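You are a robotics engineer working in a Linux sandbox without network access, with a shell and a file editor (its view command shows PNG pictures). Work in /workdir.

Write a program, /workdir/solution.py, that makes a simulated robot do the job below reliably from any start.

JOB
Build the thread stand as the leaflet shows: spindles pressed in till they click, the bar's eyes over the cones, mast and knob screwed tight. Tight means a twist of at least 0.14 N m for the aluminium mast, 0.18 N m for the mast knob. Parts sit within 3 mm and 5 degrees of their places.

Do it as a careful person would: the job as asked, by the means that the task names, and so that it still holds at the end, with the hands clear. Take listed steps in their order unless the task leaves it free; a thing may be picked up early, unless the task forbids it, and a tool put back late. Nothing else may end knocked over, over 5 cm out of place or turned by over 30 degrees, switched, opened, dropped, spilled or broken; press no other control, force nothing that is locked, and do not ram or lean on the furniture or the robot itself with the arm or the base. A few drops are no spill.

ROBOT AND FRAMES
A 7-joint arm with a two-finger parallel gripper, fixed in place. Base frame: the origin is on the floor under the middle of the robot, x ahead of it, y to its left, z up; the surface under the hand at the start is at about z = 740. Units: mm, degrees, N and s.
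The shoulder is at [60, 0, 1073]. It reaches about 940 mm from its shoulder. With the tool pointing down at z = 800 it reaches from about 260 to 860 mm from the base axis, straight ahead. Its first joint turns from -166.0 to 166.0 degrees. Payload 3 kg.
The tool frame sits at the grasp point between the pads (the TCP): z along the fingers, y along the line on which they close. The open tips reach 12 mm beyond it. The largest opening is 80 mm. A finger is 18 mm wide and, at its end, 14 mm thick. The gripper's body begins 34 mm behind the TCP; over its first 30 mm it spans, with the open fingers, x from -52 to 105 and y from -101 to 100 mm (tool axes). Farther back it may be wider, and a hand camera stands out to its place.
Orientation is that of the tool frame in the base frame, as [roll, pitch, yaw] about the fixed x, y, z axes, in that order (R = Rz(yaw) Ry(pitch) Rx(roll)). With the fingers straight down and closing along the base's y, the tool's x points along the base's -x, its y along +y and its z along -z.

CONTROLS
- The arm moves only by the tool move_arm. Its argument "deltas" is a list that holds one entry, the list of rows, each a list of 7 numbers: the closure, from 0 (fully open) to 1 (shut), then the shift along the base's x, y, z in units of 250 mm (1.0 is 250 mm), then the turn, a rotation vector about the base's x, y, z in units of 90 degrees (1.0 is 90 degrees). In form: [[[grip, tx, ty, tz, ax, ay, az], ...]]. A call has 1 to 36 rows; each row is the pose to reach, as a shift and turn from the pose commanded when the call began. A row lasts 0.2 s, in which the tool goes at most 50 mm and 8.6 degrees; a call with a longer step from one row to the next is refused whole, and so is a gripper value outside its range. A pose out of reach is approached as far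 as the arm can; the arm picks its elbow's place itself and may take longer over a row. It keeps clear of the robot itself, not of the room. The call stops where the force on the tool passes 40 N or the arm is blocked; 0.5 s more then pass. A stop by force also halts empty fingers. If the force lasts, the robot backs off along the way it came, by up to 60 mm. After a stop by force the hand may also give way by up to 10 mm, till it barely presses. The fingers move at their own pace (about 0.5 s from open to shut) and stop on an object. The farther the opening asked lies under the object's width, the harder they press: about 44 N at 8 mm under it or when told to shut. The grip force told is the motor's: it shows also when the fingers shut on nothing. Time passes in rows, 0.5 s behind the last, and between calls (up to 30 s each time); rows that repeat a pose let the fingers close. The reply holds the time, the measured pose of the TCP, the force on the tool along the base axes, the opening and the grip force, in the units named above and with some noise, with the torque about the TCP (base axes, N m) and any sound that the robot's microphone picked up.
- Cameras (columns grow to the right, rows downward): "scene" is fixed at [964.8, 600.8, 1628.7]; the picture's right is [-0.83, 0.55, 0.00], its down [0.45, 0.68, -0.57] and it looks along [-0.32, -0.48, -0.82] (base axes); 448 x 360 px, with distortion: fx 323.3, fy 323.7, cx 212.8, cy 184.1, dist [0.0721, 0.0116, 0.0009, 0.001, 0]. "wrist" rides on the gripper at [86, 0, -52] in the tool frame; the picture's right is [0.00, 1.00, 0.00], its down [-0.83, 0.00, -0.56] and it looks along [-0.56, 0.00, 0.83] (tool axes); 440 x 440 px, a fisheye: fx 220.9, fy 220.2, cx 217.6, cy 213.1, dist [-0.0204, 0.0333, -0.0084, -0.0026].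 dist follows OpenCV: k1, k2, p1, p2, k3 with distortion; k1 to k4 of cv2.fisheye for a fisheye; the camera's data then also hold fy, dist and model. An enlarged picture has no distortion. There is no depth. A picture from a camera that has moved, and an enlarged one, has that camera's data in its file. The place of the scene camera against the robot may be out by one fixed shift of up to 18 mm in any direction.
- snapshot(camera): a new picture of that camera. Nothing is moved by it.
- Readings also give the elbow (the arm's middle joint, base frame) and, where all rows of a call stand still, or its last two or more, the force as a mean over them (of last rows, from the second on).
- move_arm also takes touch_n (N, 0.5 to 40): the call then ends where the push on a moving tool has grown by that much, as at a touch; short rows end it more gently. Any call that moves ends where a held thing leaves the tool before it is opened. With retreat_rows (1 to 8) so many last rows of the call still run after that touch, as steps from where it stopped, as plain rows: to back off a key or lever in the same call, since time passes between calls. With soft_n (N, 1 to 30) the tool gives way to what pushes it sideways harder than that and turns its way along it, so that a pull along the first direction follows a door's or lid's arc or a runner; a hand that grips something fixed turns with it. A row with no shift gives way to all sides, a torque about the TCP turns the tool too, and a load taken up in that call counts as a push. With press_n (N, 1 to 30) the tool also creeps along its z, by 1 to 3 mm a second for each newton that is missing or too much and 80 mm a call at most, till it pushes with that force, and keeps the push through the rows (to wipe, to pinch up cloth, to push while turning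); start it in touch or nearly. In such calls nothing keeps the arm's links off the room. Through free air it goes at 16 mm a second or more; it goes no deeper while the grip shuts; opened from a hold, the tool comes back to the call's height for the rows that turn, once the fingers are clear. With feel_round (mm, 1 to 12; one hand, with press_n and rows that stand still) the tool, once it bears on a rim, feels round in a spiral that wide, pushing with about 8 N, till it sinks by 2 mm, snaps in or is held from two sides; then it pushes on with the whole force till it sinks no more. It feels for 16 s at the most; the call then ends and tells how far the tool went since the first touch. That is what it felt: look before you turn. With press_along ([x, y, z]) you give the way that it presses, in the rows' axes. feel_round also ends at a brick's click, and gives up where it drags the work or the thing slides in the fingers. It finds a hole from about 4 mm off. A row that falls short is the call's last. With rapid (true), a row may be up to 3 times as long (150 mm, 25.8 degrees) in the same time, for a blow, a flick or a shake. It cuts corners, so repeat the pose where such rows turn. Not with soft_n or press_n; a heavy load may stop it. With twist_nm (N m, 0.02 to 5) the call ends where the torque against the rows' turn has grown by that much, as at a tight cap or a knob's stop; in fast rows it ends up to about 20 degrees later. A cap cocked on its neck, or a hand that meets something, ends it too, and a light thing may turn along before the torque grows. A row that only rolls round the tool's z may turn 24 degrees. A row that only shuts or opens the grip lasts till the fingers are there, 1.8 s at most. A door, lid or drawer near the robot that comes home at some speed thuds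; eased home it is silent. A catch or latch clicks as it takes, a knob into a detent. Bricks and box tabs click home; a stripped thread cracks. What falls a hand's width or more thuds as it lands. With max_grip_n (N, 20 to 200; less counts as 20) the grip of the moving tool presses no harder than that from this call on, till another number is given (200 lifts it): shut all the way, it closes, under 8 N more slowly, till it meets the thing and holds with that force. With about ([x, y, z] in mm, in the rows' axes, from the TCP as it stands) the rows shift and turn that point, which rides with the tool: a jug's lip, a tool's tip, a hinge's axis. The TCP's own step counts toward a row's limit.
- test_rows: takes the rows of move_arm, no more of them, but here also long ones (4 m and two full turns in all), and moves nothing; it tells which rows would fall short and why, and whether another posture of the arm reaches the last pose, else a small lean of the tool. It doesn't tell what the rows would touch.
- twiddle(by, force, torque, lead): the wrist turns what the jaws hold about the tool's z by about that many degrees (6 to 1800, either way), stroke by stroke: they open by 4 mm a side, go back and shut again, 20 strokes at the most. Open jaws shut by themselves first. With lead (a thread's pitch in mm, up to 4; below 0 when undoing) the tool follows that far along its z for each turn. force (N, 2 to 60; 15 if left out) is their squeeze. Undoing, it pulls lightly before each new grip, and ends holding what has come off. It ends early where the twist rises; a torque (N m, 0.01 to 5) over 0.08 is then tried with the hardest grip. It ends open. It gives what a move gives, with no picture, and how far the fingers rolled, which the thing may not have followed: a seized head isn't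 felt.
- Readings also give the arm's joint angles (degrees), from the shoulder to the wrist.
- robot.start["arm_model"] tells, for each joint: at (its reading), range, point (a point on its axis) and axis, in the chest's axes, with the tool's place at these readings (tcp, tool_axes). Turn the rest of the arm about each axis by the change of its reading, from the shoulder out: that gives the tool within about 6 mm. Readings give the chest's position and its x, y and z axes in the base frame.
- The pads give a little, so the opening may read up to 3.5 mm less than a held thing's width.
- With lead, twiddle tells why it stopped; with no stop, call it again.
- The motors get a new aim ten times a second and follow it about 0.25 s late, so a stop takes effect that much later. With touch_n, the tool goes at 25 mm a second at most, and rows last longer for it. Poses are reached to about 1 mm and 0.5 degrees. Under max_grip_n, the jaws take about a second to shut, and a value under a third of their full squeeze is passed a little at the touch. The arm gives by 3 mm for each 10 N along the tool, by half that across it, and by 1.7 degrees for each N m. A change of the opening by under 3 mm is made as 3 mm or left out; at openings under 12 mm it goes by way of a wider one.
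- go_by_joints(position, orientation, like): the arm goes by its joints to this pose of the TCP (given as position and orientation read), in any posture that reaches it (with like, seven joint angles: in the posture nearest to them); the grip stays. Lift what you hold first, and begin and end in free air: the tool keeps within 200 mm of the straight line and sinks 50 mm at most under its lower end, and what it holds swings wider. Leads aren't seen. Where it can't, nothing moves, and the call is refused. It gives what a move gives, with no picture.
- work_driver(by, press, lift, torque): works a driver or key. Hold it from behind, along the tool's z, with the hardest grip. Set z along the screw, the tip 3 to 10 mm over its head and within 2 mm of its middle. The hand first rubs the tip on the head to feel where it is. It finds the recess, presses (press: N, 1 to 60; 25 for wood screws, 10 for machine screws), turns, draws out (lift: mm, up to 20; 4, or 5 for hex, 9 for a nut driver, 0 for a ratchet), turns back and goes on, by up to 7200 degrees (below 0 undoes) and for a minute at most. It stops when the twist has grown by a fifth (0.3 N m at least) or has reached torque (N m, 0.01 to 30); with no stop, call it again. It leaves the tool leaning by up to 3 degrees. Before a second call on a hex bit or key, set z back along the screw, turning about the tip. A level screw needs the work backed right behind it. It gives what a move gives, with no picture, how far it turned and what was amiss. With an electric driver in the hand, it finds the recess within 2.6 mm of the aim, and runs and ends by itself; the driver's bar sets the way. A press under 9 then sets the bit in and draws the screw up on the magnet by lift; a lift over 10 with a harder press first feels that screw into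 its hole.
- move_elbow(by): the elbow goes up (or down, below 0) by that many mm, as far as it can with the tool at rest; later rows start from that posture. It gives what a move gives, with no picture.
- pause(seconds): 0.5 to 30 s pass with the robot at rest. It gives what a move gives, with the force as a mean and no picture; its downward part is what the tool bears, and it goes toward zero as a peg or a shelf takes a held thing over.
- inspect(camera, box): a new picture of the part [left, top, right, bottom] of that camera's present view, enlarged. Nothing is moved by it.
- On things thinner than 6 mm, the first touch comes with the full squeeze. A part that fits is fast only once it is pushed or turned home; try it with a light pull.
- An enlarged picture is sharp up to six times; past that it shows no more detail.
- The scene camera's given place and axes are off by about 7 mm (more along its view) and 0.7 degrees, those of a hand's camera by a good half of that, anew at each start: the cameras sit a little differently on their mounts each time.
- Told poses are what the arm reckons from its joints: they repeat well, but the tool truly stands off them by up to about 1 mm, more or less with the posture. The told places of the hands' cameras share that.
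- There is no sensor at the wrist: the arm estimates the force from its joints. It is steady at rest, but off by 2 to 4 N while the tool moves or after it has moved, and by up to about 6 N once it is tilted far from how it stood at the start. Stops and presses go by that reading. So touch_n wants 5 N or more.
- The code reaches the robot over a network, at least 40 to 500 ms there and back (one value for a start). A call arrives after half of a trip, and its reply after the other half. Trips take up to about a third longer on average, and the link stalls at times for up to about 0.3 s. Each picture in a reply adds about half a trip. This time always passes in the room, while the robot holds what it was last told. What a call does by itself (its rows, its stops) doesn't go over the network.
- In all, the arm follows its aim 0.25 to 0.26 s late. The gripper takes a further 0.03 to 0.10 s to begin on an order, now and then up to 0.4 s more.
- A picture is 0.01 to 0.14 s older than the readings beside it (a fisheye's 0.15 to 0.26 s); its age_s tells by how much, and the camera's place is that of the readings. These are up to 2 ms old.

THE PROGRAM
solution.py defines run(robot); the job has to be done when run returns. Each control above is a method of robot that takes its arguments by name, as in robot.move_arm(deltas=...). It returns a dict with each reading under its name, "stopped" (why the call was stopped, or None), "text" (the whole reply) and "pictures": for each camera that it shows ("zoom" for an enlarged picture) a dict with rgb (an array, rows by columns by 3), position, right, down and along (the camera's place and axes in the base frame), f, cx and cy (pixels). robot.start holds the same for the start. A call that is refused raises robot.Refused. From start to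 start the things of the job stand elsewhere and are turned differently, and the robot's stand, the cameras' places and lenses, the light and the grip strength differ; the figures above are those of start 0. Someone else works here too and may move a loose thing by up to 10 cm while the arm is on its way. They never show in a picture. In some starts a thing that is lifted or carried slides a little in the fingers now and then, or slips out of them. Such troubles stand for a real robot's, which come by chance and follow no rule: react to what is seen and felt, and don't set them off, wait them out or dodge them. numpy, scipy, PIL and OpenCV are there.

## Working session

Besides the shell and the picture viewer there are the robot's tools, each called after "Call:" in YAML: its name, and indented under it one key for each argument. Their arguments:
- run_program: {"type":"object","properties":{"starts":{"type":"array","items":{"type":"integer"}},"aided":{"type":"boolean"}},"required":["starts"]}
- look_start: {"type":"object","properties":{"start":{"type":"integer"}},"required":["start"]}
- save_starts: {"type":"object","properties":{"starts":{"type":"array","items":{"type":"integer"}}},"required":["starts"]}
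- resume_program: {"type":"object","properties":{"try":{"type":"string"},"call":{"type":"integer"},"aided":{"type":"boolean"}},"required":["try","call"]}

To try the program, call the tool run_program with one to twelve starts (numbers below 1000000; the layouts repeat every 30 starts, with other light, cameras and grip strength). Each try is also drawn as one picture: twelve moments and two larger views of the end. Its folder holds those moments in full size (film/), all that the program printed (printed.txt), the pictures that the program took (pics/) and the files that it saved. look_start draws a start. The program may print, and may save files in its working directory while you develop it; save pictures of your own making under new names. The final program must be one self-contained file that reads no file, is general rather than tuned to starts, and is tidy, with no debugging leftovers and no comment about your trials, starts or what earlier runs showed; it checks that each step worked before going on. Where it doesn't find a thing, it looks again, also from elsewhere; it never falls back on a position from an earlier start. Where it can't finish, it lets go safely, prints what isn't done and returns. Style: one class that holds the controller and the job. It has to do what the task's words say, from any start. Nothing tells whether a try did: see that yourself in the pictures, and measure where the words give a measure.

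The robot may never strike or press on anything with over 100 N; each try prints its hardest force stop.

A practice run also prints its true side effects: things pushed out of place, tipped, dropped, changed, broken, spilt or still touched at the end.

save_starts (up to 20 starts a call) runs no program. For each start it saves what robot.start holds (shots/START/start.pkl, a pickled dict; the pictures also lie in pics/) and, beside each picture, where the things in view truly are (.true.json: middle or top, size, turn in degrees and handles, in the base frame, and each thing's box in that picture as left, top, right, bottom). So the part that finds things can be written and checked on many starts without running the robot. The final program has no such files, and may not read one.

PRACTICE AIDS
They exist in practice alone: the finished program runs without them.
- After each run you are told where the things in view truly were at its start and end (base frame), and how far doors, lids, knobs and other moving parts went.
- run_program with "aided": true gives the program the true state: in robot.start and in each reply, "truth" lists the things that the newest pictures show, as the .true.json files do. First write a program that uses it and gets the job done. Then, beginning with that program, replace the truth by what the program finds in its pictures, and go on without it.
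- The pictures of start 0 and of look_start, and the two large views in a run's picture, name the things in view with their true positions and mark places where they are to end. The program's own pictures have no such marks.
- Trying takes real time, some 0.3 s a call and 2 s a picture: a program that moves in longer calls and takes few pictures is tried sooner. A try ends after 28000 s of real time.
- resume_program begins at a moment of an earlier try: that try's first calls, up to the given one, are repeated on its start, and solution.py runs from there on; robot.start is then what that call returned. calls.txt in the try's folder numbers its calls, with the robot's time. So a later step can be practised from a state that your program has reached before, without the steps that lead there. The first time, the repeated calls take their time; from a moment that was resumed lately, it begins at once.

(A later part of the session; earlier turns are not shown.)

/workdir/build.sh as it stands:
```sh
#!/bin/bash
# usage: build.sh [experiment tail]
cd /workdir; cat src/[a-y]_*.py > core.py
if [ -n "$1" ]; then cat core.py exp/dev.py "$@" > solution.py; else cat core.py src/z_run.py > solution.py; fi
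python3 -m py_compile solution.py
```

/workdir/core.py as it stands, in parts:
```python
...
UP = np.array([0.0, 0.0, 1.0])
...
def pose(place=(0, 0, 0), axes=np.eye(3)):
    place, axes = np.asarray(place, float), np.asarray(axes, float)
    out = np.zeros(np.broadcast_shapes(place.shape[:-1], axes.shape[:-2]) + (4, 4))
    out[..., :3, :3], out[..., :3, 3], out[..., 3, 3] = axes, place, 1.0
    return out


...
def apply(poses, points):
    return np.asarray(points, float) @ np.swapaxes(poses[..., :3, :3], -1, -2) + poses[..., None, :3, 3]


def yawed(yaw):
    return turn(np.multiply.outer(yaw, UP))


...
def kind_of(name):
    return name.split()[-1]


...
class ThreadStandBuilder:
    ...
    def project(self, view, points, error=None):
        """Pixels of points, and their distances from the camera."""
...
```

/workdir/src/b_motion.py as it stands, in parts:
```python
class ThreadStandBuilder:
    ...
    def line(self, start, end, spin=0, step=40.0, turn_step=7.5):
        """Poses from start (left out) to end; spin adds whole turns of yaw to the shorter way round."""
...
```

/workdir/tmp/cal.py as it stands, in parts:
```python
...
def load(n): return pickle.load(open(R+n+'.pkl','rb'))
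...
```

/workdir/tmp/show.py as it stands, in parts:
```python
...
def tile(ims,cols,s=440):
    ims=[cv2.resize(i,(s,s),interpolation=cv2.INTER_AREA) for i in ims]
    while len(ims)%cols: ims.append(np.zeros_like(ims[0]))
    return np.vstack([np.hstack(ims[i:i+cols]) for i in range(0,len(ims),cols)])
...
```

```bash
cd /workdir; cat exp/e2.py; echo ------; cat exp/e3.py; echo -----; cat exp/w0.py; echo ----; cat tmp/cal.py; cat tmp/show.py
```

```text
def show(b,*k): print([(t['name'],t['centre'],t['yaw'],t['tilt']) for t in b.truth() if any(x in t['name'] for x in k)])
def drop(b,w,up):
    b.things[b.held]=b.tool@b.in_hand; b.held=None
    b.set_opening(w); b.slide(shifted(b.tool,UP*up))
def press(b,n=4,**k): return b.call('move_arm',deltas=[[[b.closure,0,0,0,0,0,0]]*n],**k)
def run(robot):
    b=Dev(robot); world0(b); F=b.things['foot']
    for name,sx in (('first spindle',-58),('second spindle',58)):
        pick(b,name,85,36,40)
        S=apply(F,[[sx,0,30]])[0]
        G=best(b,S+UP*(85+10),30,[])
        if sx>0: G=shifted(G,[1.5,1.5,0])
        b.travel(G); b.settle_on(G)
        if sx<0:
            b.slide(shifted(G,-UP*45),step=3,touch_n=14)
            for k in range(12):
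                r=b.call('move_arm',deltas=[[[1,0,0,-2/250,0,0,0]]*3])
                if r['force'][2]>25 or 'snap' in r['text']: break
        else:
            b.slide(shifted(G,-UP*45),step=3,touch_n=5)
            press(b,press_n=12,feel_round=4)
            press(b,12,press_n=28)
        b.call('move_arm',deltas=[[[1,0,0,3/250,0,0,0]]*3])
        b.call('move_arm',deltas=[[[1,0,0,5/250,0,0,0]]*3])
        drop(b,30,50); show(b,'spindle')
    pick(b,'mast',168,46,40)
    S=apply(F,[[0,0,35]])[0]
    G=best(b,S+UP*(168+12),40,[])
    b.travel(G); b.settle_on(G)
    b.slide(shifted(G,-UP*25),step=3,touch_n=8)
    for k in range(3):
        r=b.call('twiddle',by=1800,force=20,torque=0.3,lead=1.25)
        if 'twist' in r['text']: break
    b.held=None; b.things['mast']=shifted(F,UP*22); b.slide(shifted(b.tool,UP*50)); show(b,'mast','foot')
    for name,sx in (('first holder',-58),('second holder',58)):
        pick(b,name,27,60,40); b.shot(name[0]+'_h')
        S=apply(F,[[sx,0,30]])[0]
        G=best(b,S+UP*64,44,[])
        A=shifted(G,UP*68)
        b.travel(A); b.settle_on(A); b.shot(name[0]+'_h2',S+UP*100,110)
        b.slide(G,step=3,touch_n=6)
        drop(b,44,60); show(b,'holder','spindle'); b.things[name]=pose(S)
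    for name,sx in (('red cone',-58),('blue cone',58)):
        pick(b,name,88,70,40); b.shot(name[0]+'_c')
        S=apply(F,[[sx,0,33]])[0]
        G=best(b,S+UP*88,52,[])
        A=shifted(G,UP*105)
        b.travel(A); b.settle_on(A)
        b.slide(shifted(G,-UP*5),step=5,touch_n=6)
        drop(b,52,120); show(b,'cone','spindle')
    G=pose(b.things['bar'][:3,3]+UP*13,tool_axes(92.4)); b.set_opening(44)
    b.travel(shifted(G,UP*60)); b.slide(G); b.settle_on(G); b.set_opening(0)
    b.held='bar'; b.in_hand=np.linalg.inv(b.tool)@b.things['bar']; b.slide(shifted(G,UP*40)); b.shot('b_b')
    G=shifted(F,UP*(22+174))@np.linalg.inv(b.in_hand); A=shifted(G,UP*26)
    b.travel(A); b.settle_on(A); b.shot('b_b2',A[:3,3]-UP*15,70)
    b.slide(shifted(G,-UP*5),step=2,touch_n=6)
    press(b,press_n=8,feel_round=3)
    drop(b,40,50); show(b,'bar'); b.shot('b_b3')
    pick(b,'knob',15,56,40); b.shot('k_k')
    G=best(b,F[:3,3]+UP*(22+192+15+8),44,[]); b.travel(G); b.settle_on(G)
    b.slide(shifted(G,-UP*25),step=2,touch_n=6); show(b,'knob','bar')
    press(b,press_n=8,feel_round=3); show(b,'knob','bar')
    for k in range(4):
        r=b.call('twiddle',by=1800,force=20,torque=0.25,lead=1.0); show(b,'knob','bar','mast','foot')
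        if 'twist' in r['text']: break
    b.held=None; b.slide(shifted(b.tool,UP*70)); b.shot('end'); b.shot('end2',F[:3,3]+UP*100,330,'scene')
------
ARM={'at': [52.11, -19.58, 0.82, 131.64, 0.31, 67.93, 52.78], 'range': [[-164.0, 164.0], [-99.0, 99.0], [-164.0, 164.0], [6.0, 174.0], [-164.0, 164.0], [-33.0, 179.0], [-209.0, 119.0]], 'point': [[60.0, 0.0, 0.0], [60.0, 0.0, 0.0], [-5.1, -83.6, 297.7], [41.7, -21.5, 325.4], [275.5, 286.8, 257.6], [275.5, 286.8, 257.6], [328.7, 356.9, 150.6]], 'axis': [[0.0, 0.0, 1.0], [-0.7892, 0.6142, 0.0], [-0.2059, -0.2645, 0.9422], [-0.7974, 0.6034, -0.0048], [0.5607, 0.7379, -0.3756], [-0.7962, 0.605, 0.0002], [0.0, 0.0003, -1.0]], 'slides': [False, False, False, False, False, False, False], 'tcp': [328.7, 356.9, 50.6], 'tool_axes': [[-1.0, 0.0002, 0.0], [0.0002, 1.0, 0.0003], [0.0, 0.0003, -1.0]]}
def CAMS(r): return {c:r.snapshot(camera=c)['pictures'][c] for c in ('wrist','scene')}
def show(b,*k): print([(t['name'],t['centre'],t['yaw'],t['tilt']) for t in b.truth() if any(x in t['name'] for x in k)])
def drop(b,w,up):
    b.things[b.held]=b.tool@b.in_hand; b.held=None
    b.set_opening(w); b.slide(shifted(b.tool,UP*up))
def press(b,n=4,**k): return b.call('move_arm',deltas=[[[b.closure,0,0,0,0,0,0]]*n],**k)
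def run(robot):
    robot.start.setdefault('arm_model',ARM); b=Dev(robot); b.robot.start['pictures']=CAMS(robot); world0(b); F=b.things['foot']
    b.things['mast']=shifted(F,UP*22)
    for n,sx,z in (('first spindle',-58,16),('second spindle',58,16),('first holder',-58,30),('second holder',58,30),('red cone',-58,33),('blue cone',58,33)): b.things[n]=F@pose([sx,0,z])
    G=pose(b.things['bar'][:3,3]+UP*11.5,tool_axes(272.4,-20.)); print(b.postures(G[None])); b.set_opening(44)
    b.travel(shifted(G,UP*60)); b.slide(G); b.settle_on(G); b.set_opening(0)
    b.held='bar'; b.in_hand=np.linalg.inv(b.tool)@b.things['bar']; b.slide(shifted(G,UP*40)); b.shot('b_b')
    G=shifted(F,UP*(22+174+4))@np.linalg.inv(b.in_hand); A=shifted(G,UP*22)
    b.travel(A); b.settle_on(A); b.shot('b_b2',A[:3,3]-UP*15,70)
    b.slide(G,step=2,touch_n=6); show(b,'bar')
    drop(b,40,50); show(b,'bar'); b.shot('b_b3')
    pick(b,'knob',15,56,40); b.shot('k_k')
    G=best(b,F[:3,3]+UP*(22+192+15+8),44,[]); b.travel(G); b.settle_on(G)
    b.slide(shifted(G,-UP*25),step=2,touch_n=6); show(b,'knob','bar')
    press(b,press_n=8,feel_round=3); show(b,'knob','bar')
    for k in range(4):
        r=b.call('twiddle',by=1800,force=20,torque=0.25,lead=1.0); show(b,'knob','bar','mast','foot')
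        if 'twist' in r['text']: break
    b.held=None; b.slide(shifted(b.tool,UP*70)); b.shot('end'); b.shot('end2',F[:3,3]+UP*100,330,'scene')
-----
def world0(b):
    T=b.things
    T['foot']=pose([786.8,141.5,740],yawed(111.07)); T['rack']=pose([720.2,410.4,740],yawed(92.4)); T['tray']=pose([715,-110,740],yawed(90))
    T['first spindle']=pose([678,339,748]); T['second spindle']=pose([675.7,399,748]); T['mast']=pose([672.7,470.3,748])
    T['first holder']=pose([571,-214,740]); T['second holder']=pose([760,-62,748]); T['red cone']=pose([582,-11,740]); T['blue cone']=pose([764,-191,748])
    T['bar']=pose([766,387,756],yawed(92.4)); T['knob']=pose([603,406,740])
    T['leaflet']=pose([424+96.5,90+3.4,740],yawed(92))
def best(b,P,opening,skip,load=None,tilt=0,yaws=np.arange(0,360,5.)):
    G=pose(P,tool_axes(yaws,np.full(len(yaws),float(tilt))))
    q,room=b.postures(G); c=b.clearance(G,q,opening,load,skip=skip)
    i=np.argmax(np.minimum(c,14)+np.minimum(room,20)-0.01*np.abs(q[:,6]-b.joints[6])); print('choice',yaws[i],c[i],room[i]); return G[i]
def pick(b,name,h,w,lift):
    G=best(b,b.things[name][:3,3]+UP*h,w,[name]); b.set_opening(w)
    b.travel(shifted(G,UP*60)); b.slide(G); b.settle_on(G); b.set_opening(0)
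    b.held=name; b.in_hand=np.linalg.inv(b.tool)@b.things[name]
    b.slide(shifted(G,UP*lift))
----
import sys; sys.path.insert(0,'/workdir')
from base import *
from scipy.optimize import least_squares
R='runs/004_start0/'
def load(n): return pickle.load(open(R+n+'.pkl','rb'))
def corr(c,x):
    d=dict(c); Q=c['R']@Rot.from_rotvec(np.radians(x[3:6])).as_matrix()@c['R'].T
    d['position']=c['position']+c['R']@x[:3]
    for k in ('right','down','along'): d[k]=Q@c[k]
    return d
def marks(c):
    im=c['rgb'].astype(float); out=[]
    for name,s in (('r',im[...,0]-im[...,1]),('b',im[...,2]-im[...,0])):
        m=(s>70).astype(np.uint8); n,l,st,ce=cv2.connectedComponentsWithStats(m)
        for i in range(1,n):
            if st[i,4]>60:
                mm=cv2.dilate((l==i).astype(np.uint8),np.ones((5,5)))>0
                hi=np.median(s[l==i]); w=np.clip((s-10)/(hi-10),0,1)*mm
                Y,X=np.indices(s.shape); out.append((name,(w*X).sum()/w.sum(),(w*Y).sum()/w.sum(),w.sum()))
    return out
if __name__=='__main__':
    C=[load(f'f{i}') for i in range(6)]
    def model(x):
        t=np.radians(x[8]); u=np.array([np.cos(t),np.sin(t),0]); v=np.array([-u[1],u[0],0])
        return np.array([[x[6],x[7],x[11]]+a*x[9]*u+b*x[10]*v for a in(-1,1) for b in(-1,1)])
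    x=np.r_[np.zeros(6),787,142,111,56,37,754.]
    obs=[]
    for k,c in enumerate(C):
        p=proj(c,model(x))
        for m in marks(c):
            d=np.linalg.norm(p-m[1:3],axis=1); j=d.argmin()
            if d[j]<20 and not(k==5 and m[3]<500): obs.append((k,j,m[1:3],m[3]))
    def res(x): return np.concatenate([proj(corr(C[k],x),model(x)[j])[0]-m for k,j,m,_ in obs])
    s=least_squares(res,x); print(s.x.round(2),np.abs(s.fun).max(),s.fun.std(),len(obs)); print(np.sqrt(np.diag(np.linalg.inv(s.jac.T@s.jac))).round(2)*0.2)
    print(s.fun.reshape(-1,2).round(2).T)
    np.save('tmp/x.npy',s.x)
import sys,pickle,numpy as np,cv2
from PIL import Image
def tile(ims,cols,s=440):
    ims=[cv2.resize(i,(s,s),interpolation=cv2.INTER_AREA) for i in ims]
    while len(ims)%cols: ims.append(np.zeros_like(ims[0]))
    return np.vstack([np.hstack(ims[i:i+cols]) for i in range(0,len(ims),cols)])
if __name__=='__main__':
    ims=[]
    for r in sys.argv[1:]:
        D=pickle.load(open(f'runs/{r}/data.pkl','rb'))
        ims+=[D['first'][0]['rgb']]+[v['rgb'] for v in D['survey'][1::2]]
    Image.fromarray(tile(ims,4)).save('tmp/a.png')
```

View /workdir/start0/pics/000_scene.png

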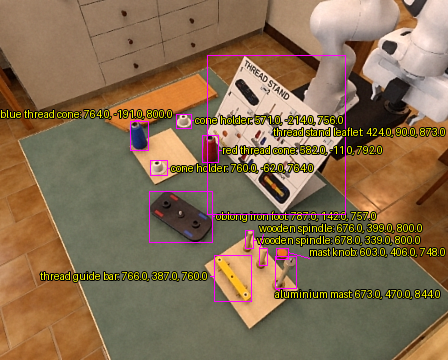

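```bash
cd /workdir; cat > tmp/v1.py <<'E'
import pickle,sys,glob,numpy as np,cv2
sys.path.insert(0,'tmp')
from show import tile
from PIL import Image
D=pickle.load(open('runs/011_start19/data.pkl','rb'))
print([ (v['rgb'].shape,v['f']) for v in D['first']+D['survey']])
for t in D['truth'][:30]: print(t)
E
python3 tmp/v1.py
```

```text
[((440, 440, 3), 220.9), ((440, 440, 3), 239.5), ((440, 440, 3), 220.9), ((440, 440, 3), 239.4), ((440, 440, 3), 220.9), ((440, 440, 3), 239.4), ((440, 440, 3), 220.9), ((440, 440, 3), 238.6)]
{'name': 'oblong iron foot', 'centre': [520.0, 453.0, 757.0], 'size': [200.0, 95.0, 35.0], 'yaw': 177.0, 'tilt': 0, 'foot_top_z': [740.0, 775.0]}
{'name': 'cone holder', 'centre': [810.0, 221.0, 764.0], 'size': [56.0, 56.0, 32.0], 'yaw': -78.0, 'tilt': 0, 'foot_top_z': [748.0, 780.0]}
{'name': 'red thread cone', 'centre': [637.0, 106.0, 762.0], 'size': [54.0, 54.0, 105.0], 'yaw': -35.0, 'tilt': 95, 'foot_top_z': [724.0, 800.0]}
{'name': 'cone holder', 'centre': [675.0, 359.0, 763.0], 'size': [56.0, 56.0, 32.0], 'yaw': 157.0, 'tilt': 16, 'foot_top_z': [738.0, 788.0]}
{'name': 'blue thread cone', 'centre': [519.0, 370.0, 763.0], 'size': [54.0, 54.0, 105.0], 'yaw': 105.0, 'tilt': 95, 'foot_top_z': [723.0, 802.0]}
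{'name': 'thread guide bar', 'centre': [370.0, 646.0, 760.0], 'size': [140.0, 20.0, 8.0], 'yaw': 129.0, 'tilt': 0, 'foot_top_z': [756.0, 764.0]}
{'name': 'wooden spindle', 'centre': [328.0, 555.0, 800.0], 'size': [12.0, 12.0, 105.0], 'yaw': 129.0, 'tilt': 0, 'foot_top_z': [748.0, 853.0]}
{'name': 'wooden spindle', 'centre': [290.0, 601.0, 800.0], 'size': [12.0, 12.0, 105.0], 'yaw': 129.0, 'tilt': 0, 'foot_top_z': [748.0, 853.0]}
{'name': 'aluminium mast', 'centre': [245.0, 657.0, 844.0], 'size': [24.0, 24.0, 192.0], 'yaw': 129.0, 'tilt': 0, 'foot_top_z': [748.0, 940.0]}
{'name': 'mast knob', 'centre': [346.0, 602.0, 756.0], 'size': [30.0, 30.0, 16.0], 'yaw': -89.0, 'tilt': 0, 'foot_top_z': [748.0, 764.0]}
{'name': 'thread stand leaflet', 'centre': [348.0, 253.0, 873.0], 'size': [420.0, 193.0, 265.0], 'yaw': 134.0, 'tilt': 0, 'foot_top_z': [740.0, 1005.0]}
{'name': 'oblong iron foot', 'centre': [520.0, 453.0, 757.0], 'size': [200.0, 95.0, 35.0], 'yaw': 177.0, 'tilt': 0, 'foot_top_z': [740.0, 775.0]}
{'name': 'cone holder', 'centre': [810.0, 221.0, 764.0], 'size': [56.0, 56.0, 32.0], 'yaw': -78.0, 'tilt': 0, 'foot_top_z': [748.0, 780.0]}
{'name': 'red thread cone', 'centre': [637.0, 106.0, 762.0], 'size': [54.0, 54.0, 105.0], 'yaw': -35.0, 'tilt': 95, 'foot_top_z': [724.0, 800.0]}
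{'name': 'cone holder', 'centre': [675.0, 359.0, 763.0], 'size': [56.0, 56.0, 32.0], 'yaw': 157.0, 'tilt': 16, 'foot_top_z': [738.0, 788.0]}
{'name': 'blue thread cone', 'centre': [519.0, 370.0, 763.0], 'size': [54.0, 54.0, 105.0], 'yaw': 105.0, 'tilt': 95, 'foot_top_z': [723.0, 802.0]}
{'name': 'thread guide bar', 'centre': [370.0, 646.0, 760.0], 'size': [140.0, 20.0, 8.0], 'yaw': 129.0, 'tilt': 0, 'foot_top_z': [756.0, 764.0]}
{'name': 'wooden spindle', 'centre': [328.0, 555.0, 800.0], 'size': [12.0, 12.0, 105.0], 'yaw': 129.0, 'tilt': 0, 'foot_top_z': [748.0, 853.0]}
{'name': 'wooden spindle', 'centre': [290.0, 601.0, 800.0], 'size': [12.0, 12.0, 105.0], 'yaw': 129.0, 'tilt': 0, 'foot_top_z': [748.0, 853.0]}
{'name': 'aluminium mast', 'centre': [245.0, 657.0, 844.0], 'size': [24.0, 24.0, 192.0], 'yaw': 129.0, 'tilt': 0, 'foot_top_z': [748.0, 940.0]}
{'name': 'mast knob', 'centre': [346.0, 602.0, 756.0], 'size': [30.0, 30.0, 16.0], 'yaw': -89.0, 'tilt': 0, 'foot_top_z': [748.0, 764.0]}
{'name': 'thread stand leaflet', 'centre': [348.0, 253.0, 873.0], 'size': [420.0, 193.0, 265.0], 'yaw': 134.0, 'tilt': 0, 'foot_top_z': [740.0, 1005.0]}
{'name': 'cone board', 'centre': [722.0, 248.0, 744.0], 'size': [200.0, 170.0, 8.0], 'yaw': 141.0, 'tilt': 0, 'foot_top_z': [740.0, 748.0]}
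{'name': 'oblong iron foot', 'centre': [520.0, 453.0, 757.0], 'size': [200.0, 95.0, 35.0], 'yaw': 177.0, 'tilt': 0, 'foot_top_z': [740.0, 775.0]}
{'name': 'cone holder', 'centre': [810.0, 221.0, 764.0], 'size': [56.0, 56.0, 32.0], 'yaw': -78.0, 'tilt': 0, 'foot_top_z': [748.0, 780.0]}
{'name': 'red thread cone', 'centre': [637.0, 106.0, 762.0], 'size': [54.0, 54.0, 105.0], 'yaw': -35.0, 'tilt': 95, 'foot_top_z': [724.0, 800.0]}
{'name': 'cone holder', 'centre': [675.0, 359.0, 763.0], 'size': [56.0, 56.0, 32.0], 'yaw': 157.0, 'tilt': 16, 'foot_top_z': [738.0, 788.0]}
{'name': 'blue thread cone', 'centre': [519.0, 370.0, 763.0], 'size': [54.0, 54.0, 105.0], 'yaw': 105.0, 'tilt': 95, 'foot_top_z': [723.0, 802.0]}
{'name': 'thread guide bar', 'centre': [370.0, 646.0, 760.0], 'size': [140.0, 20.0, 8.0], 'yaw': 129.0, 'tilt': 0, 'foot_top_z': [756.0, 764.0]}
{'name': 'wooden spindle', 'centre': [328.0, 555.0, 800.0], 'size': [12.0, 12.0, 105.0], 'yaw': 129.0, 'tilt': 0, 'foot_top_z': [748.0, 853.0]}
```

```bash
cd /workdir; python3 tmp/show.py 011_start19 011_start6 011_start15
```

```text
(no output)
```

View /workdir/tmp/a.png

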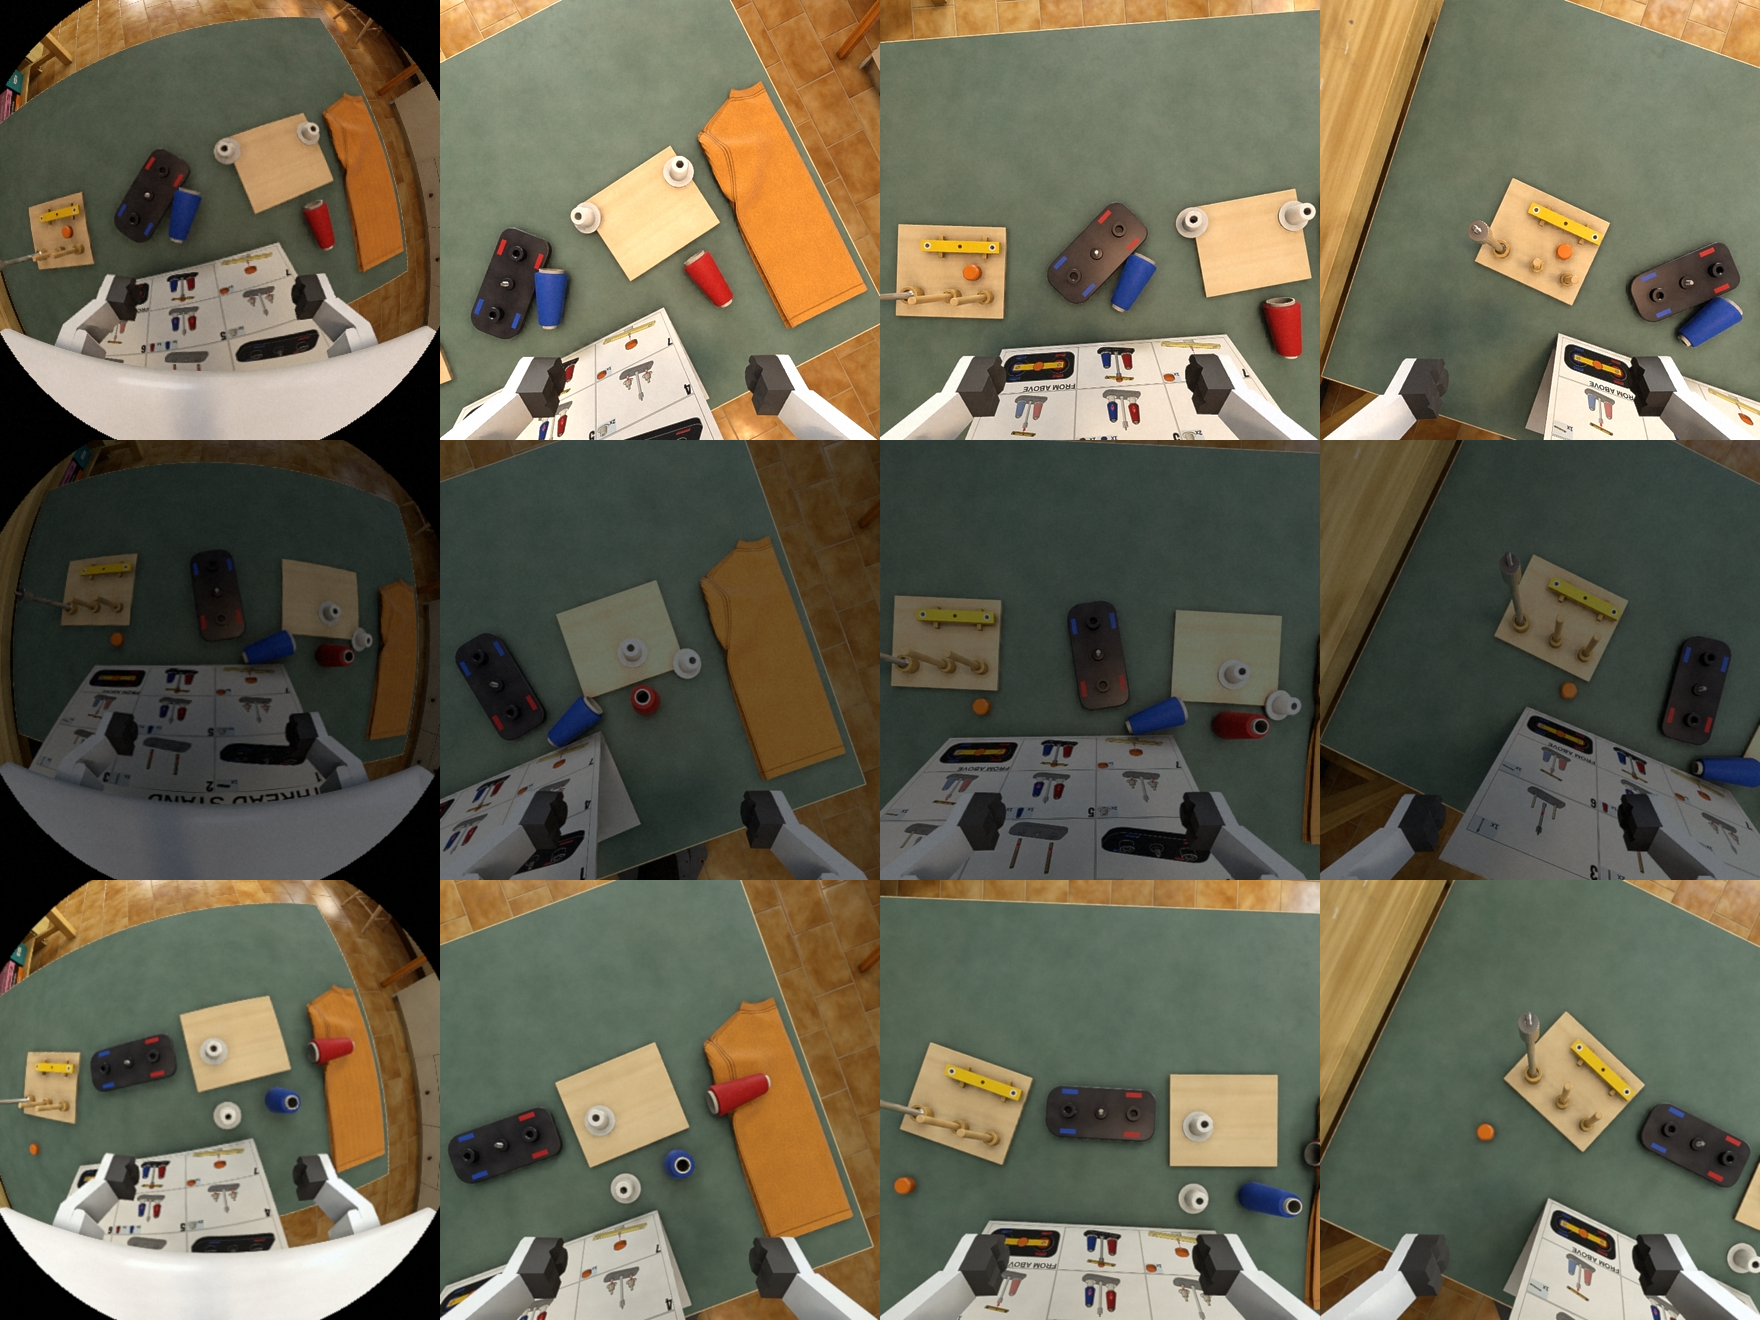

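```bash
cd /workdir; cat > tmp/v2.py <<'E'
import pickle,sys,glob,numpy as np,cv2
sys.path.insert(0,'tmp')
from show import tile
from PIL import Image
D=pickle.load(open(glob.glob(f'runs/01[01]_start{sys.argv[1]}/data.pkl')[0],'rb'))
ims=[v['rgb'] for n,V in D['close'].items() for v in V[:(4 if n=='foot' else 2)]]
Image.fromarray(tile(ims,5,360)).save('tmp/a.png')
E
python3 tmp/v2.py 19
```

```text
(no output)
```

View /workdir/tmp/a.png

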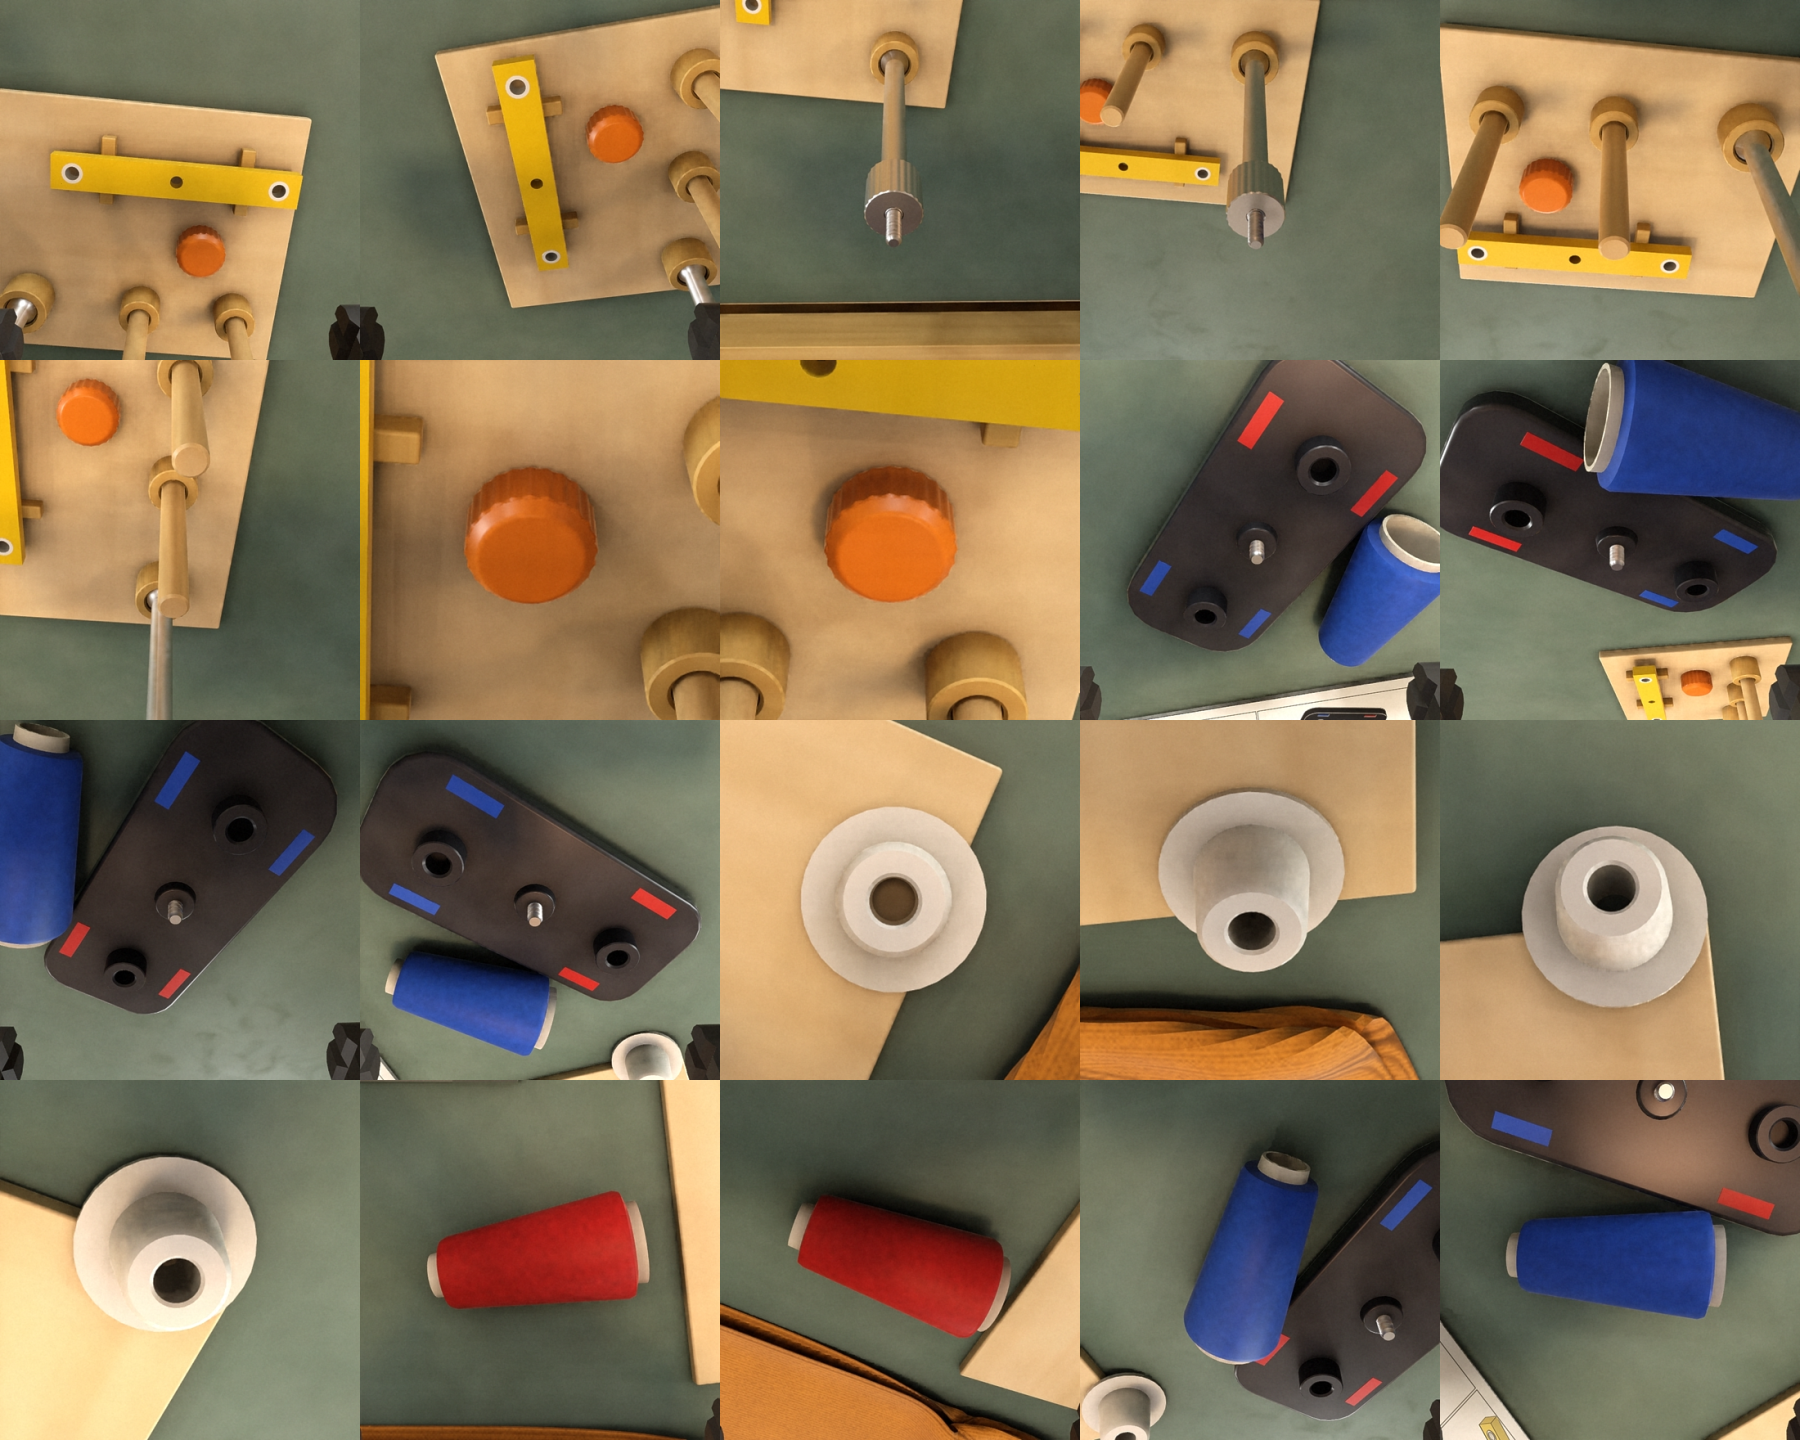

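```bash
cd /workdir; ./build.sh exp/e4.py; cat > tmp/off.py <<'E'
import pickle,sys,glob,numpy as np,cv2,time
sys.path.insert(0,'/workdir'); sys.path.insert(0,'/workdir/tmp')
from core import *
import core
from show import tile
from PIL import Image
np.set_printoptions(precision=2, suppress=True, linewidth=190)
NAMES={'oblong iron foot':'foot','red thread cone':'red cone','blue thread cone':'blue cone','thread guide bar':'bar','aluminium mast':'mast','mast knob':'knob','thread stand leaflet':'leaflet','mast board':'rack','cone board':'tray','wooden spindle':'spindle','cone holder':'holder'}
STARTS=[1,3,4,6,7,8,9,10,12,15,18,19]
def truths(tr):
    out={}
    for t in tr:
        n=NAMES.get(t['name'])
        if not n: continue
        c=np.array(t['centre'])
        if n in('spindle','holder'):
            if any(k.endswith(n) and np.linalg.norm(np.array(v['centre'])-c)<8 for k,v in out.items()): continue
            n=('second ' if 'first '+n in out else 'first ')+n
        out[n]=t
    return out
def tpose(n,t):
    R=yawed(float(t['yaw'])); return pose(np.array(t['centre'])-R@[0,96.5 if n=='leaflet' else 0,t['size'][2]/2],R)
class R:
    pass
def load(s):
    D=pickle.load(open(glob.glob(f'/workdir/runs/01[01]_start{s}/data.pkl')[0],'rb'))
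    r=R(); r.start=dict(D['start'],pictures={}); b=ThreadStandBuilder(r); b.lenses=D['lenses']
    D['T']=truths(D['truth'])
    return b,D
E
cat > tmp/col.py <<'E'
from off import *
import collections
S=collections.defaultdict(list)
for s in STARTS:
    b,D=load(s); T=D['T']
    def col(v,P):
        p,_=b.project(v,np.array(P,float)); x,y=np.round(p).astype(int)
        if 3<x<436 and 3<y<340: return v['rgb'][y-1:y+2,x-1:x+2].reshape(-1,3).mean(0)
    for v in D['survey'][1::2]:
        im=v['rgb'][40:300].reshape(-1,3).astype(float); g=im[(im[:,1]>im[:,0])&(im[:,1]>im[:,2])]; mat=np.median(g,0)
        S['mat'].append((s,mat,mat))
        for n,t in T.items():
            P=tpose(n,t); k=n if 'cone' in n else kind_of(n)
            if 'cone' in n: pts=[t['centre']+UP*(20 if t['tilt']>45 else -30)]
            else: pts=apply(P,{'foot':[[30,25,16],[-30,-25,16]],'bar':[[30,0,8]],'knob':[[0,0,16]],'holder':[[22,0,3],[-22,0,3]],'rack':[[70,-40,8]],'tray':[[0,0,8]],'leaflet':[[100,10,17]]}.get(k,np.zeros((0,3))))
            for q in pts:
                c=col(v,q)
                if c is not None: S[k].append((s,c,mat))
            if n=='foot':
                for k,x in (('redmark',-58),('bluemark',58)):
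                    c=col(v,apply(P,[[x,36,16]])[0])
                    if c is not None: S[k].append((s,c,mat))
        for t in D['truth']:
            if 'shirt' in t['name']:
                c=col(v,t['centre'])
                if c is not None: S['shirt'].append((s,c,mat))
                break
import matplotlib; matplotlib.use('Agg'); import matplotlib.pyplot as plt
fig,ax=plt.subplots(1,3,figsize=(21,7))
for k,L in S.items():
    c=np.log(np.array([l[1] for l in L])+8); m=np.log(np.array([l[2] for l in L])+8); d=c-m
    ax[0].scatter(c[:,0]-c[:,1],c[:,2]-c[:,1],label=k,s=12,marker='os^'[len(k)%3]); ax[1].scatter(d[:,0]-d[:,1],d[:,2]-d[:,1],s=12,marker='os^'[len(k)%3]); ax[2].scatter(d[:,0]-d[:,2],d.mean(1),s=12,marker='os^'[len(k)%3])
ax[0].legend(); [a.grid() for a in ax]; plt.tight_layout(); plt.savefig('/workdir/tmp/a.png',dpi=85)
print([(l[0],l[1]) for l in S['mat'][::3]])
E
cd tmp; python3 col.py
```

```text
Traceback (most recent call last):
  File "/workdir/tmp/col.py", line 28, in <module>
    import matplotlib; matplotlib.use('Agg'); import matplotlib.pyplot as plt
    ^^^^^^^^^^^^^^^^^
ModuleNotFoundError: No module named 'matplotlib'
```

```bash
cd /workdir/tmp; python3 - <<'E'
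s=open('col.py').read()
i=s.index('import matplotlib')
s=s[:i]+'''
pickle.dump(dict(S),open('cols.pkl','wb'))
img=np.full((700,2100,3),255,np.uint8)
C=dict(mat=(0,120,0),foot=(0,0,0),bar=(200,200,0),knob=(255,90,0),holder=(150,150,255),rack=(160,110,60),tray=(160,110,60),leaflet=(255,0,255),shirt=(0,220,220),redmark=(255,150,150),bluemark=(100,200,255)); C['red cone']=(255,0,0); C['blue cone']=(0,0,255)
for j in range(3):
    for g in np.arange(-2,2.1,.5):
        cv2.line(img,(int(700*j+350+160*g),0),(int(700*j+350+160*g),700),(220,220,220) if g else (100,100,100)); cv2.line(img,(700*j,int(350-160*g)),(700*j+700,int(350-160*g)),(220,220,220) if g else (100,100,100))
for i,(k,L) in enumerate(S.items()):
    c=np.log(np.array([l[1] for l in L])+8); m=np.log(np.array([l[2] for l in L])+8); d=c-m
    for j,(x,y) in enumerate(((c[:,0]-c[:,1],c[:,2]-c[:,1]),(d[:,0]-d[:,1],d[:,2]-d[:,1]),(d[:,0]-d[:,2],d.mean(1)))):
        for a,b in zip(x,y): cv2.circle(img,(int(700*j+350+160*a),int(350-160*b)),2,C[k],-1)
    cv2.putText(img,k,(10,20+20*i),0,.6,C[k],2)
Image.fromarray(img).save('a.png')
print([(l[0],l[1]) for l in S['mat'][::3]])
'''
open('col.py','w').write(s)
E
python3 col.py
```

```text
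[(1, array([80., 96., 84.])), (3, array([149., 166., 144.])), (4, array([140., 153., 127.])), (6, array([55., 66., 59.])), (7, array([124., 138., 113.])), (8, array([117., 125., 105.])), (9, array([117., 133., 120.])), (10, array([115., 129., 111.])), (12, array([130., 144., 122.])), (15, array([ 92., 109.,  93.])), (18, array([ 96., 104.,  89.])), (19, array([130., 138., 115.]))]
```

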